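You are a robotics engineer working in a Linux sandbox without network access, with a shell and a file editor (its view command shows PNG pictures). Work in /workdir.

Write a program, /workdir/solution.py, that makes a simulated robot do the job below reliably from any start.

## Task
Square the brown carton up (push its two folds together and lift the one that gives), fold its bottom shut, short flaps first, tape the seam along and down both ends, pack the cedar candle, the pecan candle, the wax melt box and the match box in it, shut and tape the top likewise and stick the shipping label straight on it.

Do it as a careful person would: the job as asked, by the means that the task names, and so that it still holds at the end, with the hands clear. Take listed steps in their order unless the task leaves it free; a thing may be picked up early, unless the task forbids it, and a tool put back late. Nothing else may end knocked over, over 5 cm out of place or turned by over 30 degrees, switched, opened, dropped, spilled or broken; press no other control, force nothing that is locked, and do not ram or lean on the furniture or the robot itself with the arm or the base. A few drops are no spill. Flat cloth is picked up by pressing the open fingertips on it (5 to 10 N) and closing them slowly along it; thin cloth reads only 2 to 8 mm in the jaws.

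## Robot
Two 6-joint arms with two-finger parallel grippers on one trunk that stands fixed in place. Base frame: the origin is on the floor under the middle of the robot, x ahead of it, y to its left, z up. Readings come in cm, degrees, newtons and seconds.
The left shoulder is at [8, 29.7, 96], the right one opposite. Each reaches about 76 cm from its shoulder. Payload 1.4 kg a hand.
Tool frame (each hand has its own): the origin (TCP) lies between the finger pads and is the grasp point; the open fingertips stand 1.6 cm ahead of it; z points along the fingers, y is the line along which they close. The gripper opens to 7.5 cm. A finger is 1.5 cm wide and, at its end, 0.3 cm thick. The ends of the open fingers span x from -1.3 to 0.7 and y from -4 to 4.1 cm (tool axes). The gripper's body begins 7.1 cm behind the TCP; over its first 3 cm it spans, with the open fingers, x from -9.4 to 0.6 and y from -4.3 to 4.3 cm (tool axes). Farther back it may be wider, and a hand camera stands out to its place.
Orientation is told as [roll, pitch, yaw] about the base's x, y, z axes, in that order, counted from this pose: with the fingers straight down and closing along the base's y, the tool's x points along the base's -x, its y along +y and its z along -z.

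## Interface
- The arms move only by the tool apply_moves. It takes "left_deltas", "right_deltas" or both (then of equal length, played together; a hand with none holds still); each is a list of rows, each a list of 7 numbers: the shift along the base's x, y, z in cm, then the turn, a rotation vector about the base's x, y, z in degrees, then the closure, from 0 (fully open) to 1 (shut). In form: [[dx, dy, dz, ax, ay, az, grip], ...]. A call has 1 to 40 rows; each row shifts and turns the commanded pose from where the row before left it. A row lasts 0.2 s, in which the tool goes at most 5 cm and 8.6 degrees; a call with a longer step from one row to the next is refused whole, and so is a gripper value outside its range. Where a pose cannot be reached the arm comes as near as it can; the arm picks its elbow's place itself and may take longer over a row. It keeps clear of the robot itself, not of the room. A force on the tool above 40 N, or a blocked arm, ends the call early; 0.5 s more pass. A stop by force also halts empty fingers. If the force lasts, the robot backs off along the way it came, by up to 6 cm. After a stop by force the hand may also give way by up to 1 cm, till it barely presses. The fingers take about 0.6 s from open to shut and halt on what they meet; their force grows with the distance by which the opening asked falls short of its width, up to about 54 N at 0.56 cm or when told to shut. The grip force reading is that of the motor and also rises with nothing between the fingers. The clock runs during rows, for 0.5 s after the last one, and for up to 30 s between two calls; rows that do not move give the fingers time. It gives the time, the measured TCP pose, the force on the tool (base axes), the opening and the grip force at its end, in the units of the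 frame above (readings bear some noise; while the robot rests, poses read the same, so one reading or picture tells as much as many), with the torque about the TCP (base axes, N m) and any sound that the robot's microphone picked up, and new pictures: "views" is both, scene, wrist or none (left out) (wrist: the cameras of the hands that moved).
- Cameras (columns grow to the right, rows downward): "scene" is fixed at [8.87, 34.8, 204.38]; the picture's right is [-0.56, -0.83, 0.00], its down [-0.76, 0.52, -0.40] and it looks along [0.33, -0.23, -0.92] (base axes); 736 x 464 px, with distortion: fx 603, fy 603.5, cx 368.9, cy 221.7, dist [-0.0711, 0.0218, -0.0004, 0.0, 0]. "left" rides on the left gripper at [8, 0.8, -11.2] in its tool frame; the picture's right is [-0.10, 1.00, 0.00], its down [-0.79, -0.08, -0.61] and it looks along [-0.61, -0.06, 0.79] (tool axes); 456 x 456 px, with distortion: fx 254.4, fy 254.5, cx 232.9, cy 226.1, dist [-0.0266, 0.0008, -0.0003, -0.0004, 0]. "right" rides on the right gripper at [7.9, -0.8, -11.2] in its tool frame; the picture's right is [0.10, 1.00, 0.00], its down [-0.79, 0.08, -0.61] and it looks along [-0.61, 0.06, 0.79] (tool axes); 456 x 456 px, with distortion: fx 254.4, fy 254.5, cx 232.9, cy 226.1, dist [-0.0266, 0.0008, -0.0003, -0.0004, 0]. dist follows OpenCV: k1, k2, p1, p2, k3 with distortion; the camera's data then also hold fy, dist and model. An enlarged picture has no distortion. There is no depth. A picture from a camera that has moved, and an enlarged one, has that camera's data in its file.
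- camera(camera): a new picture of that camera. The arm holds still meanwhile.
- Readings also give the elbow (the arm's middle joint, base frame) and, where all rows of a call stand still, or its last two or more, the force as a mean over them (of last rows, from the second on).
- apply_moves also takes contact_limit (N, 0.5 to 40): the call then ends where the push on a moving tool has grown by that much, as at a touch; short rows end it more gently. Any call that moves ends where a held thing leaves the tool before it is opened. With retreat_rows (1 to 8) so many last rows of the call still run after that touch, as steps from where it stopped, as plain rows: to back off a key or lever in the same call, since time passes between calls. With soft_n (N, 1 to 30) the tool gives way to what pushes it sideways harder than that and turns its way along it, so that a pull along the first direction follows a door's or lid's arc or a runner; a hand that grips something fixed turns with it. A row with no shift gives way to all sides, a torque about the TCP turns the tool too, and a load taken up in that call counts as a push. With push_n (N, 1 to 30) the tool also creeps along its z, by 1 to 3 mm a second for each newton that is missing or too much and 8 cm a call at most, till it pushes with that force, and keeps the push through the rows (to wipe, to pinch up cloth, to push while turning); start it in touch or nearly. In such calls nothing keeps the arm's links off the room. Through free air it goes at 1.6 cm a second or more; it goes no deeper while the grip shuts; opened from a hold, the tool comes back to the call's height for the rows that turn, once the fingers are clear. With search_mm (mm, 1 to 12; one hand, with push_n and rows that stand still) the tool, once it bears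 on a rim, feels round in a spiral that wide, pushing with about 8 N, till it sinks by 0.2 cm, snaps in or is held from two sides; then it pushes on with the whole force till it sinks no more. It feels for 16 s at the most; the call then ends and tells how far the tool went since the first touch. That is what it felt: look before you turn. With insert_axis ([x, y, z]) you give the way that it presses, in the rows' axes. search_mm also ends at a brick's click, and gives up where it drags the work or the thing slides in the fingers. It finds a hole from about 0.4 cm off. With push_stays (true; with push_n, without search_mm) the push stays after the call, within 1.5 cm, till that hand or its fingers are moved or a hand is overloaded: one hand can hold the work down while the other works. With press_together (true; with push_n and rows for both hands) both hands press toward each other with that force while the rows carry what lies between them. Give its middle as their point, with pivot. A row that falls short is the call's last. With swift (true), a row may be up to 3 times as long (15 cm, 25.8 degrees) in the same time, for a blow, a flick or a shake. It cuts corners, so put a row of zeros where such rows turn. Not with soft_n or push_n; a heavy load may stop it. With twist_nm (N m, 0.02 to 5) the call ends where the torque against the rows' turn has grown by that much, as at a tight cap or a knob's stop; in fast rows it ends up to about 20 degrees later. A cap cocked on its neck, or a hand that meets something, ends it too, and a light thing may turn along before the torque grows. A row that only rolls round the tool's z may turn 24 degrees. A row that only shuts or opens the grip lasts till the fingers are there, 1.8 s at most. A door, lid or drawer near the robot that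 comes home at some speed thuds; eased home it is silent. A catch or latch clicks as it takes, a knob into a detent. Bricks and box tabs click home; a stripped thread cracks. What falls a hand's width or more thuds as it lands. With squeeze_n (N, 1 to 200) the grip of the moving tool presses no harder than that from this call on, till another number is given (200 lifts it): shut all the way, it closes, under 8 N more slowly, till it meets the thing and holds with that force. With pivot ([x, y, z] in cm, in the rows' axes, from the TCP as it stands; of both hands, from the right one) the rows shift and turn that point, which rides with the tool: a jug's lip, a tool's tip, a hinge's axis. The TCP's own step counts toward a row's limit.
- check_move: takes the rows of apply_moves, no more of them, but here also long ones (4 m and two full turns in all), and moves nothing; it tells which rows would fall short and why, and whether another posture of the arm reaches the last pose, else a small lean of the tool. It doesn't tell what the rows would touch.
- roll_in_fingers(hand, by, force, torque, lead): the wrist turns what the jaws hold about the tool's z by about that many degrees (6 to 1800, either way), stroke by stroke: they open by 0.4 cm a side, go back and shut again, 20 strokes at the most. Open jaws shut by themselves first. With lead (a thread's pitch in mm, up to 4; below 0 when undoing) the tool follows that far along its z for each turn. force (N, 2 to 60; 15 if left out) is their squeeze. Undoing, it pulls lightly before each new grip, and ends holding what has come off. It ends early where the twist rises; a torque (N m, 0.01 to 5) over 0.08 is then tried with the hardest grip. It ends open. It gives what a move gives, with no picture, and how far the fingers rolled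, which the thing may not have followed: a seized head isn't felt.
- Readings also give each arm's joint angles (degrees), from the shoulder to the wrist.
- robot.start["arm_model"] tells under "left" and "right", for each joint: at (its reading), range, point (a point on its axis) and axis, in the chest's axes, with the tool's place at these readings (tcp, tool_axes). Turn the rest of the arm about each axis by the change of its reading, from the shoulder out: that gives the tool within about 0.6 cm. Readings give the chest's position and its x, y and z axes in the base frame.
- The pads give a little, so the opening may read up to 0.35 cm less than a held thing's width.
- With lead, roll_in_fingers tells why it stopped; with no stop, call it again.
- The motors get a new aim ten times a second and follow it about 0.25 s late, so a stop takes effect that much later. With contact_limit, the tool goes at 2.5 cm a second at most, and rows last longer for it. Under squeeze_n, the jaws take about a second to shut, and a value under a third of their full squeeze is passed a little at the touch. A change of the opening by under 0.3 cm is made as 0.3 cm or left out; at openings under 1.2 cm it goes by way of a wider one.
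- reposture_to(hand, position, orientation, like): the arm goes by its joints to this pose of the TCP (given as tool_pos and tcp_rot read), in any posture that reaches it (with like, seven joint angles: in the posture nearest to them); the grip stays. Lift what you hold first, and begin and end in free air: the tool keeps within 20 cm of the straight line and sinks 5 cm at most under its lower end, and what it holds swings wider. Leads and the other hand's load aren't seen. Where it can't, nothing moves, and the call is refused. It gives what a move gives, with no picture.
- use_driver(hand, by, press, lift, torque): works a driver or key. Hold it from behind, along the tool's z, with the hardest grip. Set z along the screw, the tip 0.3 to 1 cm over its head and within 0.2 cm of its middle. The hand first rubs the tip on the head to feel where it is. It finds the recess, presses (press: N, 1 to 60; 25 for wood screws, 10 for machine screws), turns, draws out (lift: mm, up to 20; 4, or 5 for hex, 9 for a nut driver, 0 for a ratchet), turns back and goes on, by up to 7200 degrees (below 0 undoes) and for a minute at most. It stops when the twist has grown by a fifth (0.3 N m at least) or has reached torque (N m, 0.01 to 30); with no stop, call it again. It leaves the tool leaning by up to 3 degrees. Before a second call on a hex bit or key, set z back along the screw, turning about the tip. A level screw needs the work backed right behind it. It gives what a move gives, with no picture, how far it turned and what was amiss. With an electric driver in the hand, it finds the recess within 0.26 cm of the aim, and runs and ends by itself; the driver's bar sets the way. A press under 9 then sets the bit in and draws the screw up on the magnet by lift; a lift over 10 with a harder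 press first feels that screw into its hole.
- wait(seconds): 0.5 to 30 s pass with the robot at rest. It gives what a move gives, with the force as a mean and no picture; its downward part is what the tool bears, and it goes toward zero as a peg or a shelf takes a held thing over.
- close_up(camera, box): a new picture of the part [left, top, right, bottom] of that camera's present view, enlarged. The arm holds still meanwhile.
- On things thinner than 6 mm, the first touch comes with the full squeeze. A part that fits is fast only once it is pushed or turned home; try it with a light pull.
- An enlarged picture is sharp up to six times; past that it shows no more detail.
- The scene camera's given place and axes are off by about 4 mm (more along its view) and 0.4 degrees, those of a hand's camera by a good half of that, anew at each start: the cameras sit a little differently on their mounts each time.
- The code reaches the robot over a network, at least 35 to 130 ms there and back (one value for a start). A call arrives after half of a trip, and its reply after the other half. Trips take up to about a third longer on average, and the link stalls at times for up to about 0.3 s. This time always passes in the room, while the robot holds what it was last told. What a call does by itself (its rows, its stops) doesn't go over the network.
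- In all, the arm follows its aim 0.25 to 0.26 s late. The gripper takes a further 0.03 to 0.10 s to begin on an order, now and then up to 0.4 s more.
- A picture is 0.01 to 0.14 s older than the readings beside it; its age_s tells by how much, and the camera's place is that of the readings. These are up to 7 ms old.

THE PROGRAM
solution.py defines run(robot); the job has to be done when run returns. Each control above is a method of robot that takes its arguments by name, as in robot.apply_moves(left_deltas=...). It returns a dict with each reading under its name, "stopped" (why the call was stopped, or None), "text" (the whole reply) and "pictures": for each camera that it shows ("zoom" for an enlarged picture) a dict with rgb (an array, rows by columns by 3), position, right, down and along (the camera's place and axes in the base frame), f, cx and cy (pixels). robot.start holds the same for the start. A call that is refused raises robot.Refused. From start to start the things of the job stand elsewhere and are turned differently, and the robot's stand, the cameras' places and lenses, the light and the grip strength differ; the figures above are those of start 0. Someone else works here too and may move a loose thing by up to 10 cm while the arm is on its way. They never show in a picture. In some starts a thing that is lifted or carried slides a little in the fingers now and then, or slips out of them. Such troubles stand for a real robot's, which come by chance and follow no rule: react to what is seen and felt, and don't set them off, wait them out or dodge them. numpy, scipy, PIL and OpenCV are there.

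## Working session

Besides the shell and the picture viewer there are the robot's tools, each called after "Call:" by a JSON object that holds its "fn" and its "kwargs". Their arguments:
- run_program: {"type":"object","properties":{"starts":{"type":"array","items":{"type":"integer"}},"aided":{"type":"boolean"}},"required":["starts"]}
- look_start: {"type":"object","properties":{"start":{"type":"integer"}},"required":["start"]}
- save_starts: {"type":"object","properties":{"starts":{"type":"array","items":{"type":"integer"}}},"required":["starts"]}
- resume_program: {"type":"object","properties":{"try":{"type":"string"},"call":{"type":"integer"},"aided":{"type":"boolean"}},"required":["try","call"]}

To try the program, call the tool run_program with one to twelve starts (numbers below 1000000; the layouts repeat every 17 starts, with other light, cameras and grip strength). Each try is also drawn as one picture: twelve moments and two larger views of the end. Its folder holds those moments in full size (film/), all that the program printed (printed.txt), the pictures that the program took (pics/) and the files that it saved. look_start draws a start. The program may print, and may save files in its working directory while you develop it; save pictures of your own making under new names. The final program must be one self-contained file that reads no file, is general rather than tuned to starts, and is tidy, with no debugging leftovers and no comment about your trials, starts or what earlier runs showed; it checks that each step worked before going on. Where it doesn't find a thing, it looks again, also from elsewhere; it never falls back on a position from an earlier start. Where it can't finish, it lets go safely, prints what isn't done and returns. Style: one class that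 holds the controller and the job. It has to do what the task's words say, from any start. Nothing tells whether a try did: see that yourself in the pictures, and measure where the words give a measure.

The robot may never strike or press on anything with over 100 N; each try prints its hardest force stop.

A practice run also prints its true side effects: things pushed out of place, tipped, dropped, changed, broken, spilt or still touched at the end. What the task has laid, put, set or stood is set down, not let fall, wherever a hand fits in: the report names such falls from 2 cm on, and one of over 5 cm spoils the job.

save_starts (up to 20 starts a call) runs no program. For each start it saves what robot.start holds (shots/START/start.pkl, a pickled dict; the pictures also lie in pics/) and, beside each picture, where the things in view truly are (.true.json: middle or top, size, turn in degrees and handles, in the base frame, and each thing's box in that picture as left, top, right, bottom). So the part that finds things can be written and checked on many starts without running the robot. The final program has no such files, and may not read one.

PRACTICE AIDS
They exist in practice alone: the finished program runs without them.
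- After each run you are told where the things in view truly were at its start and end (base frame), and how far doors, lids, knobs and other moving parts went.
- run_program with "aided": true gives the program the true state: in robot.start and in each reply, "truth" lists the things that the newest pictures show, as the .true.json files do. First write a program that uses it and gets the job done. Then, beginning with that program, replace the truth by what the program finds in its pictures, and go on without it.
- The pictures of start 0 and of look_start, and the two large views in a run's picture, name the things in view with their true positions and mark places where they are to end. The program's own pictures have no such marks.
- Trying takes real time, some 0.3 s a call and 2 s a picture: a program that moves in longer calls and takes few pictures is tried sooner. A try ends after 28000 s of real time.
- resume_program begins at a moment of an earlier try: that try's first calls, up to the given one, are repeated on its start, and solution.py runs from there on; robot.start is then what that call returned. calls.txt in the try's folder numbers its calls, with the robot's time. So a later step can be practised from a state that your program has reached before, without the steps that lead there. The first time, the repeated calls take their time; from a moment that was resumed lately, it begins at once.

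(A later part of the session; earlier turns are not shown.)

```bash
cd /workdir && wc -l src/*.py && cat src/p4_turn.py
```

```text
   161 src/dev.py
   536 src/p0_geom.py
   366 src/p0_vis.py
   243 src/p1_ctl.py
   283 src/p2_see.py
   219 src/p3_open.py
   169 src/p4_turn.py
    92 src/p5_fold.py
   235 src/p6_gun.py
   202 src/p7_pack.py
   153 src/p8_job.py
  2659 total

    # ---- turning the carton

    def pinch_pose(self, hand, K, hold, lean, swing, standoff=0.):
        """The pose of a shut hand that meets a wall with one corner of its fingertips, on the x axis of the hold."""
        side, axle = SIDE[hand], K @ hold
        R = rot(Z, heading(axle[:, 0]) - 90) @ rot(Y, -swing) @ rot(X, -side * lean) @ DOWN @ rot(Z, -side * PINCH_ROLL)
        return tip_pose(apply(axle, side * (pinch_span(hold) / 2 + standoff) * X), R)

    def pinch_path(self, hand, way, hold, style):
        """The hand's poses along the carton's way. Style: its lean off the wall, its swing at first and at last."""
        lean, first, last = style
        return [self.pinch_pose(hand, K, hold, lean, swing) for K, swing in zip(way, np.linspace(first, last, len(way)))]

    def pinch_style(self, hand, way, hold):
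        """The most room that the hand has along the carton's way, and the style that gives it."""
        styles = np.array([(lean, first, first + more) for lean in (32, 40, 50) for first in range(-45, 76, 15) for more in (-30, 0, 30)])
        ends = lambda style: [self.pinch_pose(hand, K, hold, style[0], swing, 3) for K, swing in zip(way[[0, -1]], style[1:])]
        paths = [[first, *self.pinch_path(hand, way, hold, style), last] for style in styles for first, last in [ends(style)]]
        room = np.minimum(self.rooms(hand, paths, 0, ['carton'], give=5)[0], 2)
        score = room - .022 * np.abs(styles[:, 1] - styles[:, 2]) - np.abs(styles - (40, 15, 15)) @ (.02, .002, .002)
        return room[score.argmax()], styles[score.argmax()]

    def way_to(self, goal, count=12):
        return carry_path(self.carton, goal, plate_corners(carton_plates(np.eye(4), self.folds)), count)

    def carry_plan(self, goal):
        """The room that the hands have to carry the carton to the goal, the hold for it, and each hand's style."""
        way, plans = self.way_to(goal, 5), []
        for hold in carton_holds(self.carton, goal):
            rooms, styles = zip(*(self.pinch_style(hand, way, hold) for hand in SIDE))
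            plans.append((min(rooms), hold, dict(zip(SIDE, styles))))
            if min(rooms) > ENOUGH_ROOM:
                break
        return max(plans, key=lambda plan: plan[0])

    def carry(self, goal):
        """Takes the carton between two fingertips, on which it can turn, and sets it down at the goal."""
        off = lambda hand, K, end, standoff: self.pinch_pose(hand, K, hold, style[hand][0], style[hand][end], standoff)
        for _ in self.till_still():
            room, hold, style = self.carry_plan(goal)
            self.log_('hold', hold, room)
            self.log_('pinch', list(style.values()), [])
            if room < -1.5:
                raise RuntimeError('no room to hold the carton')
            for hand in SIDE:
                self.travel(hand, off(hand, self.carton, 1, 3), gap=0)
        K, push = self.carton, PINCH if self.strips else LIGHT_PINCH
        way, axle = self.way_to(goal), (K @ hold)[:3, 0]
        lags = dict.fromkeys(SIDE, np.zeros(3))
        for standoff, share in (1.4, 1), (.7, .7):
            self.follow({hand: [shifted(off(hand, K, 1, standoff), lags[hand])] for hand in SIDE}, step=.8)
            offs = {hand: apply(off(hand, K, 1, 0), FINGERTIP) - self.tip(hand) for hand in SIDE}
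            lags = {hand: lags[hand] + share * (offs[hand] - axle * (offs[hand] @ axle)) for hand in SIDE}
        paths = {hand: [loaded(hand, shifted(M, lags[hand]), -SIDE[hand] * push * (at @ hold)[:3, 0])
                        for at, M in zip(way, self.pinch_path(hand, way, hold, style[hand]))] for hand in SIDE}
        self.follow({hand: [shifted(off(hand, K, 1, -.4), lags[hand]), paths[hand][0]] for hand in SIDE}, step=.8, hold=2)
        self.log_('skew', [], 10 * (self.tip('left') - self.tip('right')) @ (K @ hold)[:3, 1])
        self.note_('held', self.span())
        if self.gripped(pinch_span(hold), 1.2):
            for part in (slice(1, 4), slice(4, 7), slice(7, 10), slice(10, 12)):
                self.follow({hand: path[part] for hand, path in paths.items()}, step=1, turn=3, hold=1)
                self.note_(part.stop)
            self.follow({hand: [shifted(path[-1], -.4 * Z)] for hand, path in paths.items()}, step=.5, hold=2)
            self.note_('down')
            self.follow({hand: [off(hand, goal, 2, 3.5)] for hand in SIDE}, step=.8)
            self.place_carton(goal)
        else:
            self.follow({hand: [off(hand, K, 1, 3.5)] for hand in SIDE}, step=.8)

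    def flap_grips(self, hand, goal):
        """For several places on each upright flap: the room that the hand has to take the carton by it to the goal, the wall,
        the hand's poses and the arm's balls on the way."""
        K, angle = self.carton, self.angle
        stages = (K, angle, -2), (K, angle, 3), (blend(K, goal, .5), (angle + 90) / 2, 3), (goal, 90, 3), (goal, 90, -2)
        leans, rolls = np.array(list(itertools.product(range(-50, 51, 10), (0, 180)))).T
        for wall, along in itertools.product(WALLS, (-.3, 0, .3)):
            places = [at @ flap_frame(wall, round(K[2, 2]), 0, bent) @ pose((along * WALLS[wall], 0, FLAP - depth))
                      for at, bent, depth in stages]
            paths = np.array([places @ tip_pose(0, rot(Y, lean) @ DOWN @ rot(Z, roll)) for lean, roll in zip(leans, rolls)])
            room, balls = self.rooms(hand, paths, 5, ['carton'])
            room = np.minimum(room, self.rooms(hand, paths[:, :2], 5, ['carton ' + wall])[0]).clip(max=2) - .015 * np.abs(leans)
            yield room.max(), wall, paths[room.argmax()], balls[room.argmax()]

    def draw_square(self, goal):
        """Takes the standing carton by two of its upright flaps, draws it square, and slides it to the goal."""
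        def room(pair):
            rooms, walls, paths, balls = zip(*pair)
            return min(*rooms, arm_gap(*balls).min() - 3) - 5 * (walls[0] == walls[1]) + .05 * (np.linalg.norm((paths[0] - paths[1])[1, :3, 3]) - 20)

        for _ in self.till_still(bent=3):
            pair = self.best(list(itertools.product(*(self.flap_grips(hand, goal) for hand in SIDE))), room, 'draw the carton square')
            paths = {hand: path for hand, (_, _, path, _) in zip(SIDE, pair)}
            for hand in SIDE:
                self.travel(hand, paths[hand][0], gap=5)
        stages = lambda *numbers: {hand: path[list(numbers)] for hand, path in paths.items()}
        self.follow(stages(1), step=1)
        self.follow({}, dict.fromkeys(SIDE, 0), hold=6, squeeze_n=SQUEEZE)
        self.note_('gripped')
        self.follow(stages(2, 3), step=.8, turn=2, hold=2)
        self.note_('drawn')
        self.follow({}, dict.fromkeys(SIDE, 4), hold=3)
        self.follow(stages(4), step=1.2)
        self.place_carton(goal, angle=90)

    def see_tumbled(self, before):
        """Finds the carton where it is thought to be, or else near there or where it was before, turned and tumbled."""
        expected, angle, found = self.carton, self.angle, []
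        if self.look_at_carton(doubt=4, bent=4) > GOOD_FIT:
            return
        self.place_carton(expected, angle=angle)
        self.clear_hands()
        ways_up = list(dict.fromkeys([quarters(expected), quarters(before), 0, 1, 2, 3]))
        for way_up, yaw, K in itertools.product(ways_up, (0, 60, -60), (expected, before)):
            guess = turned(K, K[:3, 3], Z, yaw) @ spun(90 * (way_up - quarters(K)), 0)
            self.place_carton(standing(guess, self.folds, angle), angle=angle)
            found.append((self.look_at_carton(doubt=10, bent=8) - .05 * ways_up.index(way_up), self.carton, self.angle))
            if found[-1][0] > GOOD_FIT + .07:
                break
        match, K, seen = max(found, key=lambda sight: sight[0])
        self.place_carton(K if match > POOR_FIT else expected, angle=seen if match > POOR_FIT else angle)
        if match <= POOR_FIT:
            raise RuntimeError('the carton is lost from sight')

    def next_turn(self, goal):
        """Where to set the carton down after a quarter turn toward the goal; or first, where it lies too cramped for that."""
        K, steps = self.carton, [goal]
        near = lambda M: [standing(shifted(M, (x, y, 0)), self.folds) for x in (0, 2, -2, 4, -4) for y in (0, 3, -3)]
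        yawed = lambda M, yaw: turned(M, M[:3, 3], Z, yaw - heading(M[:, 0]))
        toward = lambda yaw, most: heading(K[:, 0]) + np.clip(wrap(yaw - heading(K[:, 0])), -most, most)

        def roomiest(places):
            found = []
            for M in sorted(places, key=lambda M: -min(self.carton_room(M), 2))[:6]:
                found.append((min(self.carton_room(M), self.carry_plan(M)[0]), M))
                if found[-1][0] > ENOUGH_ROOM:
                    break
            return max(found, key=lambda place: place[0])

        if (quarters(goal) - quarters(K)) % 2 == 0:
            steps = [M for turn in (90, -90) for M in near(blend(K @ spun(180, 0), goal, .5) @ spun(turn, 0))]
        elif not self.folds:
            steps = near(yawed(shifted(goal, 2 * X), toward(heading(goal[:, 0]), 20)))
        room, step = roomiest(steps)
        if room < ENOUGH_ROOM:
            more, aside = roomiest(near(yawed(pose(step[:3, 3], K[:3, :3]), toward(75, 35))))
            if more > room + .2 and apart(K, aside) > 3:
                return aside
        return step

    def stand_carton(self, goal, slack=2.5):
        """Brings the carton to this pose: a quarter turn at a time, and by sliding it. More exactly after a setback."""
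        for moves in range(9):
            if quarters(self.carton) == 1 and not self.folds and abs(self.angle - 90) > 12:
                self.square_up()
            K, askew = self.carton, not self.folds and abs(self.angle - 90) > 4 + moves
            if quarters(K) != quarters(goal):
                self.carry(self.next_turn(goal))
            elif askew or apart(K, goal) > (1.2 if self.setbacks and not moves and slack <= 2.5 else slack):
                (self.carry if self.folds else self.draw_square)(blend(K, goal, 1 / steps_between(K, goal, 30, 50)))
            else:
                return
            self.see_tumbled(K)
        raise RuntimeError('the carton does not come to stand in its place')

    def carton_room(self, K, folds=None):
        """How much room the carton has at this pose, from the things round it and from the table's edge."""
        points = plate_points(carton_plates(K, self.folds if folds is None else folds))
        return min(self.clear_of(points), points[:, 0].min() - self.edge + (4 if quarters(K) == 2 else 6))
```

```bash
cd /workdir && grep -n "def carry_path" -A60 src/p0_geom.py && grep -n "def carton_holds" -A40 src/p0_geom.py; grep -n "PINCH" src/*.py
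```

```text
373:def carry_path(start, end, corners, count=12):
374-    """Carton poses from start to end with its length level and, unless it stands and slides, its lowest corner off the table.
375-
376-    On its way to standing bottom up it is drawn back and lifted higher, and then rolled forward over its edge.
377-    """
378-    path, yaw = [], wrap(heading(end[:, 0]) - heading(start[:, 0]))
379-    lift = quarters(start) % 2 or quarters(end) % 2
380-    over = (quarters(start) != quarters(end) == 2) * (1.2 * Z - 5 * end[:3, :3] @ start[2, :3])
381-    for s in np.linspace(0, 1, count):
382-        K = blend(start, turned(end, end[:3, 3], Z, -yaw), s)
383-        K = turned(K, K[:3, 3], Z, s * yaw)
384-        rise = TABLE + lift * min(1, 6 * s, 6 - 6 * s) - apply(K, corners)[:, 2].min()
385-        path.append(shifted(K, rise * Z + np.interp(s, (0, .6, .73, 1), (0, 1, 1, 0)) * over))
386-    return np.array(path)
387-
388-
389-def carton_holds(start, end):
390-    """Poses in the carton's frame on whose x axis two fingertips may hold it, the best one first.
391-
392-    To turn it by its own weight: low down, on the side that is to rise. To shift it lying: above its middle. To slide it
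393-    standing: by its short walls, or else by its long ones.
394-    """
395-    if quarters(start) != quarters(end):
396-        return [pose((0, 4, 3) * (end[2, :3] - low * start[2, :3])) for low in (.7, .3)]
397-    if quarters(start) % 2:
398-        return [pose(high * start[2, :3]) for high in (3, 5.5)]
399-    return [pose(2 * Z), pose(2 * Z) @ spun(90 * np.sign(start[1, 1]))]
400-
401-
402-def pinch_span(hold):
403-    return np.abs(hold[:2, 0]) @ (LENGTH, WIDTH) + 2 * CARD + .6
404-
405-
406-def project(picture, points):
407-    """The pixels at which a picture shows these points."""
408-    d = np.asarray(points, float) - picture['position']
409-    depth = np.maximum(d @ picture['along'], 1e-3)
410-    x, y = d @ picture['right'] / depth, d @ picture['down'] / depth
411-    if picture.get('dist') is not None:
412-        k1, k2, p1, p2, k3 = picture['dist']
413-        r = np.minimum(x * x + y * y, 2.5)
414-        g = 1 + r * (k1 + r * (k2 + r * k3))
415-        x, y = x * g + 2 * p1 * x * y + p2 * (r + 2 * x * x), y * g + p1 * (r + 2 * y * y) + 2 * p2 * x * y
416-    return np.stack([picture['f'] * x + picture['cx'], picture.get('fy', picture['f']) * y + picture['cy']], -1)
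417-
418-
419-def in_view(picture, points, border=2):
420-    pixels = project(picture, points)
421-    return ((pixels > border).all(-1) & (pixels < np.array(picture['rgb'].shape[1::-1]) - 1 - border).all(-1)
422-            & (unit(points - picture['position']) @ picture['along'] > .55))
423-
424-
425-def moved_picture(picture, M):
426-    """The picture as if its camera stood moved by M."""
427-    turn = {name: M[:3, :3] @ picture[name] for name in ('right', 'down', 'along')}
428-    return {**picture, **turn, 'position': apply(M, picture['position'])}
429-
430-
431-def rays(picture, pixels):
432-    pixels = np.asarray(pixels, float)
433-    K = np.array([[picture['f'], 0, picture['cx']], [0, picture.get('fy', picture['f']), picture['cy']], [0, 0, 1]])
389:def carton_holds(start, end):
390-    """Poses in the carton's frame on whose x axis two fingertips may hold it, the best one first.
391-
392-    To turn it by its own weight: low down, on the side that is to rise. To shift it lying: above its middle. To slide it
393-    standing: by its short walls, or else by its long ones.
394-    """
395-    if quarters(start) != quarters(end):
396-        return [pose((0, 4, 3) * (end[2, :3] - low * start[2, :3])) for low in (.7, .3)]
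397-    if quarters(start) % 2:
398-        return [pose(high * start[2, :3]) for high in (3, 5.5)]
399-    return [pose(2 * Z), pose(2 * Z) @ spun(90 * np.sign(start[1, 1]))]
400-
401-
402-def pinch_span(hold):
403-    return np.abs(hold[:2, 0]) @ (LENGTH, WIDTH) + 2 * CARD + .6
404-
405-
406-def project(picture, points):
407-    """The pixels at which a picture shows these points."""
408-    d = np.asarray(points, float) - picture['position']
409-    depth = np.maximum(d @ picture['along'], 1e-3)
410-    x, y = d @ picture['right'] / depth, d @ picture['down'] / depth
411-    if picture.get('dist') is not None:
412-        k1, k2, p1, p2, k3 = picture['dist']
413-        r = np.minimum(x * x + y * y, 2.5)
414-        g = 1 + r * (k1 + r * (k2 + r * k3))
415-        x, y = x * g + 2 * p1 * x * y + p2 * (r + 2 * x * x), y * g + p1 * (r + 2 * y * y) + 2 * p2 * x * y
416-    return np.stack([picture['f'] * x + picture['cx'], picture.get('fy', picture['f']) * y + picture['cy']], -1)
417-
418-
419-def in_view(picture, points, border=2):
420-    pixels = project(picture, points)
421-    return ((pixels > border).all(-1) & (pixels < np.array(picture['rgb'].shape[1::-1]) - 1 - border).all(-1)
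422-            & (unit(points - picture['position']) @ picture['along'] > .55))
423-
424-
425-def moved_picture(picture, M):
426-    """The picture as if its camera stood moved by M."""
427-    turn = {name: M[:3, :3] @ picture[name] for name in ('right', 'down', 'along')}
428-    return {**picture, **turn, 'position': apply(M, picture['position'])}
429-
src/p0_geom.py:49:PINCH, LIGHT_PINCH, PINCH_ROLL, SQUEEZE = 8., 6., 15., 14.
src/p4_turn.py:7:        R = rot(Z, heading(axle[:, 0]) - 90) @ rot(Y, -swing) @ rot(X, -side * lean) @ DOWN @ rot(Z, -side * PINCH_ROLL)
src/p4_turn.py:48:        K, push = self.carton, PINCH if self.strips else LIGHT_PINCH
```

```bash
cd /workdir && sed -n 1,372p src/p0_geom.py
```

```text
"""Makes up a flat carton, packs it, tapes it and labels it with a two-armed robot.

Lengths are in cm, angles in degrees, forces in N. Poses are 4 x 4 matrices in the base frame.
"""
import contextlib
import itertools
import re

import cv2
import numpy as np
from scipy.optimize import least_squares
from scipy.sparse.csgraph import dijkstra
from scipy.spatial.transform import Rotation

X, Y, Z = np.eye(3)
DOWN = np.diag([-1., 1., -1.])
SIDE = {'left': 1, 'right': -1}
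OTHER = {'left': 'right', 'right': 'left'}
TABLE, TRAY = 76., 76.4
FREE_AIR, ENOUGH_ROOM, ATTEMPTS = 3., .3, 4
NO_LOAD, NO_WEIGHT = np.zeros((0, 4)), (0., np.zeros(3))

# The arms. Joints: swing, shoulder, elbow, wrist pitch, wrist yaw, roll.
SHOULDER_OUT, UPPER_ARM, FOREARM, WRIST_LINK = 2., 26.4, 25.22, 7.4
WRIST = np.array([-4.4, 0, -16.63])
FINGERTIP = np.array([0, 0, 1.6])
TIP_BALLS = 16
PALM = np.array([.65, 0, -2.2])
JOINT_LOW = np.array([-140, -88, 3, -74.2, -88, -118])
JOINT_HIGH = np.array([140, 118, 161.2, 101.8, 88, 118])
LINK_GUARD = np.array([.6, .3, 1.1, 2.9, 1, 0, 0, 0, 0, 1.5, 1])
JOINT_STIFFNESS = np.array([80., 80, 80, 10, 10, 10])
# How large the errors usually are. An arm's: six joint offsets, its camera's shift and turn, its base's shift and tilt.
ARM_ERRORS = np.array([1, 1, 1, 2.5, 2, 2, .2, .2, .25, .25, .25, .25, .8, .8, .5, .6, .6])
SCENE_ERRORS = np.array([.4, .4, .5, .35, .35, .35])
JOINT_PLAY = .2
GOOD_FIT, POOR_FIT = .58, .42
CAMERA, SIGHT = np.array([8, 0, -11.2]), np.array([-.22, 0, .975])

# The carton. Its frame has x toward the left wall, y toward the back wall and z toward the top.
LENGTH, WIDTH, CARD, FLAP = 21., 14.5, .35, 7.35
LONG_HINGE, SHORT_HINGE = 5.1, 4.7
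LONG_WALLS = ('front', 'back')
WALLS = {'front': LENGTH, 'back': LENGTH, 'left': WIDTH, 'right': WIDTH}
HINGE = {wall: LONG_HINGE if wall in LONG_WALLS else SHORT_HINGE for wall in WALLS}
REACH, FLOOR = LONG_HINGE + FLAP, CARD / 2 - SHORT_HINGE
FLAT, OVERBEND = 2., 135.
ENTRY_GAP, FOLD_LEANS = .7, {'left': (-27, -22), 'right': (10, 4, -4)}
PINCH, LIGHT_PINCH, PINCH_ROLL, SQUEEZE = 8., 6., 15., 14.
# The way of the fingers astride a wall: how far below its hinge, and how far inside of it.
ASTRIDE = (-8, .8), (-5.5, .8), (-3, 1.2), (-1, 1.6), (.4, 1.6), (1.8, 1.6), (3, 1.6), (3, .4)

# The tape gun. Its frame has its origin at the head end of the handle, x toward the head and z along the roll's axis.
GUN_HEIGHT, GUN_WEIGHT, HANDLE_WIDTH = 2.9, 5., 2.2
HUB, HUB_RADIUS, HANDLE = np.array([5.9, 2.8, 2.5]), 3.67, np.array([-6.5, 0, 0])
GUN_CENTRE, ROLLER, ROLLER_RADIUS = np.array([4., 1, 0]), np.array([16.55, -3.3, 0]), 1.2
GUN_BALLS = np.array([(x, 0, 0, 1.7) for x in (-11.5, -9, -6.5, -4, -1.5)]
                     + [(6.15 + 2.7 * np.cos(a), 2.7 + 2.7 * np.sin(a), 0, 3.1) for a in np.arange(8) * np.pi / 4]
                     + [(x, y, z, 1.3) for x, y in ((1, -1.3), (8, -2), (13, -2), (16.5, -3.3)) for z in (-1.7, 1.7)])

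# The roller's way round the seam: along it, above it, the gun's lean, and the push along the seam and down.
ONTO_THE_TOP = [(3, 5, -40, 0, 0), (3, 3, -40, 0, 0), (3, 1.2, -40, 0, 0), (3, 1.2, -40, 0, 8)]
UP_THE_WALL = [(-15, -6, 0, 0, 0), (-13.5, -6, 3, 0, 0), (-12.05, -6, 6, 0, 0), (-12.05, -6, 6, 6, 0),
               (-12.05, -3, 6, 6, 0), (-12.05, -1, 6, 4, 0), (-12.05, .4, 6, 1.8, 0), (-10, 1.3, 4, 0, 0),
               (-8.5, 1.2, -1, 0, 8), (-6.8, 1.2, -9, 0, 10), (-5, 1.2, -17, 0, 10), (-1, 1.2, -31, 0, 10), (3, 1.2, -40, 0, 9)]
DOWN_THE_WALL = [(6, 1.2, -45, 0, 8), (9.5, 1.2, -50, 0, 6.5), (11.5, 1, -52, 0, 3), (12.05, -.5, -52, -1.5, 0),
                 (12.05, -2, -52, -5, 0), (12.05, -5.5, -52, -6, 0)]
CUT = [(12.05, -5.2, -42, -6, 0), (12.2, -5, -31, -7, 0), (12.6, -5, -19, -7, 0), (16, -5, -15, 0, 0), (18, -1, -10, 0, 0)]

# The label lies on its feeder. Its frame has x toward its far end.
LABEL_LENGTH, LABEL_WIDTH, LABEL_HEIGHT, LABEL_BITE = 11.4, 7.6, 83.5, 1.3
LABEL_HALF = np.array([LABEL_LENGTH / 2, LABEL_WIDTH / 2, .01])
LABEL_DROOP, LABEL_DIP, LABEL_ASIDE, DAB = 16., 30., 2.6, 7.

# Colours as the direction and its spread in the plane of log(red / green) and log(blue / green).
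HUES = {'green': (-138, 25), 'orange': (-54, 14), 'red': (-10, 17), 'purple': (55, 35), 'teal': (178, 20)}
CARD_TINT = np.array([.21, -.33, 4.8])


def vec(*values):
    return np.array(values, float)


def unit(v):
    return v / np.linalg.norm(v, axis=-1, keepdims=True)


def sin(degrees):
    return np.sin(np.radians(degrees))


def cos(degrees):
    return np.cos(np.radians(degrees))


def heading(v):
    return np.degrees(np.arctan2(v[1], v[0]))


def wrap(degrees, period=360):
    return (degrees + period / 2) % period - period / 2


def rot(axis, degrees):
    return Rotation.from_rotvec(unit(np.asarray(axis, float)) * degrees, degrees=True).as_matrix()


def rotvec(R):
    return Rotation.from_matrix(R).as_rotvec(degrees=True)


def axes(z, x):
    """The rotation whose z is the given one and whose x is as near to the given one as can be."""
    z = unit(np.asarray(z, float))
    x = unit(x - z * np.dot(x, z))
    return np.column_stack([x, np.cross(z, x), z])


def pose(position=(0, 0, 0), R=np.eye(3)):
    M = np.eye(4)
    M[:3, :3], M[:3, 3] = R, position
    return M


def tip_pose(point, R, aside=0.):
    """The tool pose that has the end of the fingers, or a place so far aside of it along y, at this point."""
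    return pose(point - R @ (FINGERTIP + aside * Y), R)


def leaning(yaw=0., outward=0., leftward=0.):
    """The tool's axes with the fingers swung from straight down, all then turned by the yaw."""
    return rot(Z, yaw) @ rot(X, leftward) @ rot(Y, -outward) @ DOWN


def nudge(p, point):
    """A shift by the first three values and a turn about the point by the last three."""
    return pose(point + p[:3], Rotation.from_rotvec(p[3:], degrees=True).as_matrix()) @ pose(-point)


def apply(M, points):
    return np.asarray(points, float) @ M[:3, :3].T + M[:3, 3]


def inverse(M):
    return np.linalg.inv(M)


def shifted(M, step):
    return pose(step) @ M


def backed(M, distance):
    return M @ pose((0, 0, -distance))


def turned(M, point, axis, degrees):
    R = rot(axis, degrees)
    return pose(point - R @ point, R) @ M


def blend(A, B, s):
    turn = Rotation.from_rotvec(s * rotvec(B[:3, :3] @ A[:3, :3].T), degrees=True).as_matrix()
    return pose(A[:3, 3] + s * (B[:3, 3] - A[:3, 3]), turn @ A[:3, :3])


def steps_between(A, B, step, turn):
    far = max(np.linalg.norm(B[:3, 3] - A[:3, 3]) / step, np.linalg.norm(rotvec(B[:3, :3] @ A[:3, :3].T)) / turn)
    return max(1, int(np.ceil(far - 1e-6)))


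def densified(poses, step=3., turn=10.):
    out = [poses[0]]
    for A, B in zip(poses, poses[1:]):
        n = steps_between(A, B, step, turn)
        out += [blend(A, B, k / n) for k in range(1, n + 1)]
    return np.array(out)


def in_step(paths, step, turn):
    """Cuts the hands' paths into equally many short steps, so that they reach their waypoints together."""
    rows = {hand: [path[0]] for hand, path in paths.items()}
    for i in range(max(map(len, paths.values())) - 1):
        legs = {hand: (path[min(i, len(path) - 1)], path[min(i + 1, len(path) - 1)]) for hand, path in paths.items()}
        n = max(steps_between(A, B, step, turn) for A, B in legs.values())
        for hand, (A, B) in legs.items():
            rows[hand] += [blend(A, B, k / n) for k in range(1, n + 1)]
    return rows


def arm_base(hand):
    return vec(6, 30 * SIDE[hand], 96)


def solve_joints(hand, M, offsets=0., give=0.):
    """The joint angles for tool poses, and how far inside their limits they are (below 0: out of reach).

    Give: the degrees that the wrist's joints have to keep in hand in order to press.
    """
    R = M[..., :3, :3]
    wrist = M[..., :3, 3] + R @ WRIST - arm_base(hand)
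    swing = np.arctan2(wrist[..., 1], wrist[..., 0])
    out = np.stack([np.cos(swing), np.sin(swing), 0 * swing], -1)
    z = R[..., 2]
    pitch = np.arctan2((z * out).sum(-1), -z[..., 2])
    r = (wrist * out).sum(-1) - SHOULDER_OUT - WRIST_LINK * np.sin(pitch)
    up = wrist[..., 2] + WRIST_LINK * np.cos(pitch)
    span = np.hypot(r, up)
    elbow = np.arccos(np.clip((span ** 2 - UPPER_ARM ** 2 - FOREARM ** 2) / (2 * UPPER_ARM * FOREARM), -1, 1))
    shoulder = np.arctan2(r, up) - np.arctan2(FOREARM * np.sin(elbow), UPPER_ARM + FOREARM * np.cos(elbow))
    k = out * np.cos(pitch)[..., None] + Z * np.sin(pitch)[..., None]
    yaw = np.arcsin(np.clip((z * np.cross(Z, out)).sum(-1), -1, 1))
    roll = np.arctan2((R[..., 1] * k).sum(-1), -(R[..., 0] * k).sum(-1))
    q = wrap(np.degrees(np.stack([swing, shoulder, elbow, np.pi - pitch - shoulder - elbow, yaw, roll], -1)))
    margin = (np.minimum(q - offsets - JOINT_LOW, JOINT_HIGH - q + offsets) - give * (np.arange(6) > 2)).min(-1)
    return q, np.minimum(margin, 15 * (UPPER_ARM + FOREARM - 0.5 - span))


def arm_frames(hand, q):
    """The tool poses for joint angles, with a point on each joint's axis and that axis."""
    swing, shoulder, elbow, bend, yaw, roll = np.radians(np.moveaxis(q, -1, 0))[..., None]
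    out = X * np.cos(swing) + Y * np.sin(swing)
    side = np.cross(Z, out)
    link = lambda a: out * np.sin(a) + Z * np.cos(a)
    total = shoulder + elbow + bend
    p0 = arm_base(hand) + 0 * out
    p1 = p0 + SHOULDER_OUT * out
    p2 = p1 + UPPER_ARM * link(shoulder)
    p3 = p2 + FOREARM * link(shoulder + elbow)
    p4 = p3 + WRIST_LINK * link(total)
    k = link(total - np.pi / 2)
    z = link(total) * np.cos(yaw) + side * np.sin(yaw)
    x = -k * np.cos(roll) - np.cross(z, k) * np.sin(roll)
    M = np.zeros(q.shape[:-1] + (4, 4))
    M[..., :3, :3] = np.stack([x, np.cross(z, x), z], -1)
    M[..., :3, 3] = p4 - M[..., :3, :3] @ WRIST
    M[..., 3, 3] = 1
    return M, np.stack([p0, p1, p2, p3, p4, p4], -2), np.stack([Z + 0 * z, side, side, side, k, z], -2)


def loaded(hand, M, force, point=None):
    """The command that leaves the soft arm at M while the tool exerts this force at the point."""
    q = solve_joints(hand, M)[0]
    _, points, joint_axes = arm_frames(hand, q)
    point = apply(M, FINGERTIP) if point is None else point
    torque = np.cross(joint_axes, point - points) @ force / 100
    return arm_frames(hand, np.clip(q + np.degrees(torque / JOINT_STIFFNESS), JOINT_LOW + 1, JOINT_HIGH - 1))[0]


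def base_error(hand, errors):
    return nudge(np.r_[errors[12:], 0], arm_base(hand))


def true_pose(hand, read, errors):
    """Where the tool truly is when the arm, which has these errors, reads that pose."""
    return base_error(hand, errors) @ arm_frames(hand, solve_joints(hand, read)[0] + errors[:6])[0]


def read_pose(hand, true, errors):
    return arm_frames(hand, solve_joints(hand, inverse(base_error(hand, errors)) @ true)[0] - errors[:6])[0]


def camera_error(hand, read, errors):
    """The motion that takes the hand's camera from where it is read to where it truly is."""
    return true_pose(hand, read, errors) @ nudge(errors[6:12], CAMERA) @ inverse(read)


def hand_balls(hand, gap):
    """Balls (x, y, z, radius in the tool frame) that cover the fingers, the gripper's body and its camera."""
    balls = []
    for z, out, radius, xs in ((1.35, .15, .25, (-.35, .35)), (0, .3, .35, (.25, -.6, -1.3)),
                               (-2, .55, .6, (0, -1.5, -3)), (-4.3, 1.1, 1, (-.4, -2.5, -4.5)),
                               (-5.8, 1.9, 1, (-.4, -3, -6, -8.5))):
        balls += [(x, s * (gap / 2 + out), z, radius) for s in (-1, 1) for x in xs]
    balls += [(x, y, -7.5, 1.3) for x in (-.6, -4.4, -8.2) for y in (-3.1, 0, 3.1)]
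    balls += [(-8.3, 0, -9.5, 1.5), (-4.4, 0, -10.5, 3), (-4.4, 0, -13.5, 3.1), (-4.4, 0, -16.6, 3.3)]
    balls += [(x, SIDE[hand] * .5, -11.5, .7) for x in (1, 2.5, 4, 5.5)] + [(8.7, SIDE[hand] * .8, -11.8, 1.8)]
    return np.array(balls)


def arm_balls(hand, q, tool_balls):
    """Balls in the base frame that cover the arm, after those that ride on its tool."""
    M, points, joint_axes = arm_frames(hand, q)
    shoulder, elbow, pitch, wrist = np.moveaxis(points[..., 1:5, :], -2, 0)
    k, along = joint_axes[..., 4, :], unit(pitch - elbow)
    knee = elbow + 5.8 * np.cross(along, joint_axes[..., 2, :]) + 1.4 * along
    links = [(wrist + 5.3 * k, 3.7), ((wrist + 4 * k + pitch) / 2, 3.7), (pitch, 4.4), (elbow, 5), (knee, 4.6)]
    links += [(knee + (pitch - knee) * t, 3.9) for t in (.2, .4, .6, .8)]
    links += [(elbow + (shoulder - elbow) * t, 3.9) for t in (.2, .4)]
    riding = np.einsum('...ij,kj->...ki', M[..., :3, :3], tool_balls[:, :3]) + M[..., None, :3, 3]
    centres = np.concatenate([riding, np.stack([p for p, _ in links], -2)], -2)
    radii = np.r_[tool_balls[:, 3], [r for _, r in links]]
    return np.concatenate([centres, np.broadcast_to(radii[:, None], centres.shape[:-1] + (1,))], -1)


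def box_gap(balls, box):
    """The least distance from the balls to a box given as (pose of its middle, half sizes)."""
    M, half = box
    d = np.abs((balls[..., :3] - M[:3, 3]) @ M[:3, :3]) - half
    return (np.linalg.norm(np.maximum(d, 0), axis=-1) + np.minimum(d.max(-1), 0) - balls[..., 3]).min(-1)


def arm_gap(balls, others):
    """The least distance between two arms, less what the robot itself keeps free round their links."""
    r, s = (b[..., 3] + np.r_[np.zeros(b.shape[-2] - len(LINK_GUARD)), LINK_GUARD] for b in (balls, others))
    d = np.linalg.norm(balls[..., :, None, :3] - others[..., None, :, :3], axis=-1)
    return (d - r[..., :, None] - s[..., None, :]).min((-1, -2))


def box_corners(M, half):
    return apply(M, np.array(list(itertools.product((-1, 1), repeat=3))) * half)


def spun(degrees, axis=2):
    """A turn about the frame's x, y or z as a pose."""
    M, (i, j) = np.eye(4), ((1, 2), (2, 0), (0, 1))[axis]
    M[[i, i, j, j], [i, j, i, j]] = cos(degrees), -sin(degrees), sin(degrees), cos(degrees)
    return M


def wall_frame(wall, angle=90.):
    """The pose of the middle of a wall's inner face in the carton's frame, y inward."""
    if wall in LONG_WALLS:
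        side = 1 if wall == 'back' else -1
        return pose(side * WIDTH / 2 * vec(-cos(angle), sin(angle), 0)) @ spun(90 + 90 * side)
    return pose(SIDE[wall] * LENGTH / 2 * X) @ spun(90 + 90 * SIDE[wall] - angle)


def flap_frame(wall, end, fold=0., angle=90.):
    """A flap's pose at the middle of its hinge: x along it, y toward its inner side, z out to its edge."""
    return wall_frame(wall, angle) @ pose((0, -CARD / 2, end * HINGE[wall]), np.diag([end, 1., end])) @ spun(-fold, 0)


def carton_plates(K, folds=None, angle=90.):
    """The walls and flaps as boxes. Folds holds the flaps' angles by (wall, end); end is 1 on top, -1 below."""
    plates = {}
    for wall, width in WALLS.items():
        plates['carton ' + wall] = (K @ wall_frame(wall, angle) @ pose((0, -CARD / 2, 0)), vec(width / 2, CARD / 2, HINGE[wall]))
        for end in (1, -1):
            flap = flap_frame(wall, end, (folds or {}).get((wall, end), 0.), angle) @ pose((0, 0, FLAP / 2))
            plates[f'carton {wall} {end}'] = (K @ flap, vec(width / 2 - .3, CARD / 2, FLAP / 2))
    return plates


def plate_corners(plates):
    return np.concatenate([box_corners(*plate) for plate in plates.values()])


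def plate_points(plates):
    grid = np.array([(x, 0, z) for x in np.linspace(-1, 1, 7) for z in (-1, 0, 1)])
    return np.concatenate([apply(M, grid * half) for M, half in plates.values()])


def apart(K, other):
    """By how many cm two poses of the carton differ."""
    return np.linalg.norm(apply(K, np.diag((10, 7, 7))) - apply(other, np.diag((10, 7, 7))), axis=1).max()


def standing(K, folds=None, angle=90.):
    """The carton's pose raised or lowered so that it rests on the table."""
    return shifted(K, (TABLE - plate_corners(carton_plates(K, folds, angle))[:, 2].min()) * Z)


def lying(flat, angle):
    """The carton's pose while it lies on its front wall, whose frame has x toward the top flaps."""
    return flat @ pose((0, -WIDTH / 2 * cos(angle), CARD + WIDTH / 2 * sin(angle)), np.column_stack([Y, Z, X]))


def lying_frame(K, angle):
    """The frame of the front wall on which the carton lies."""
    return K @ inverse(lying(np.eye(4), angle))
```

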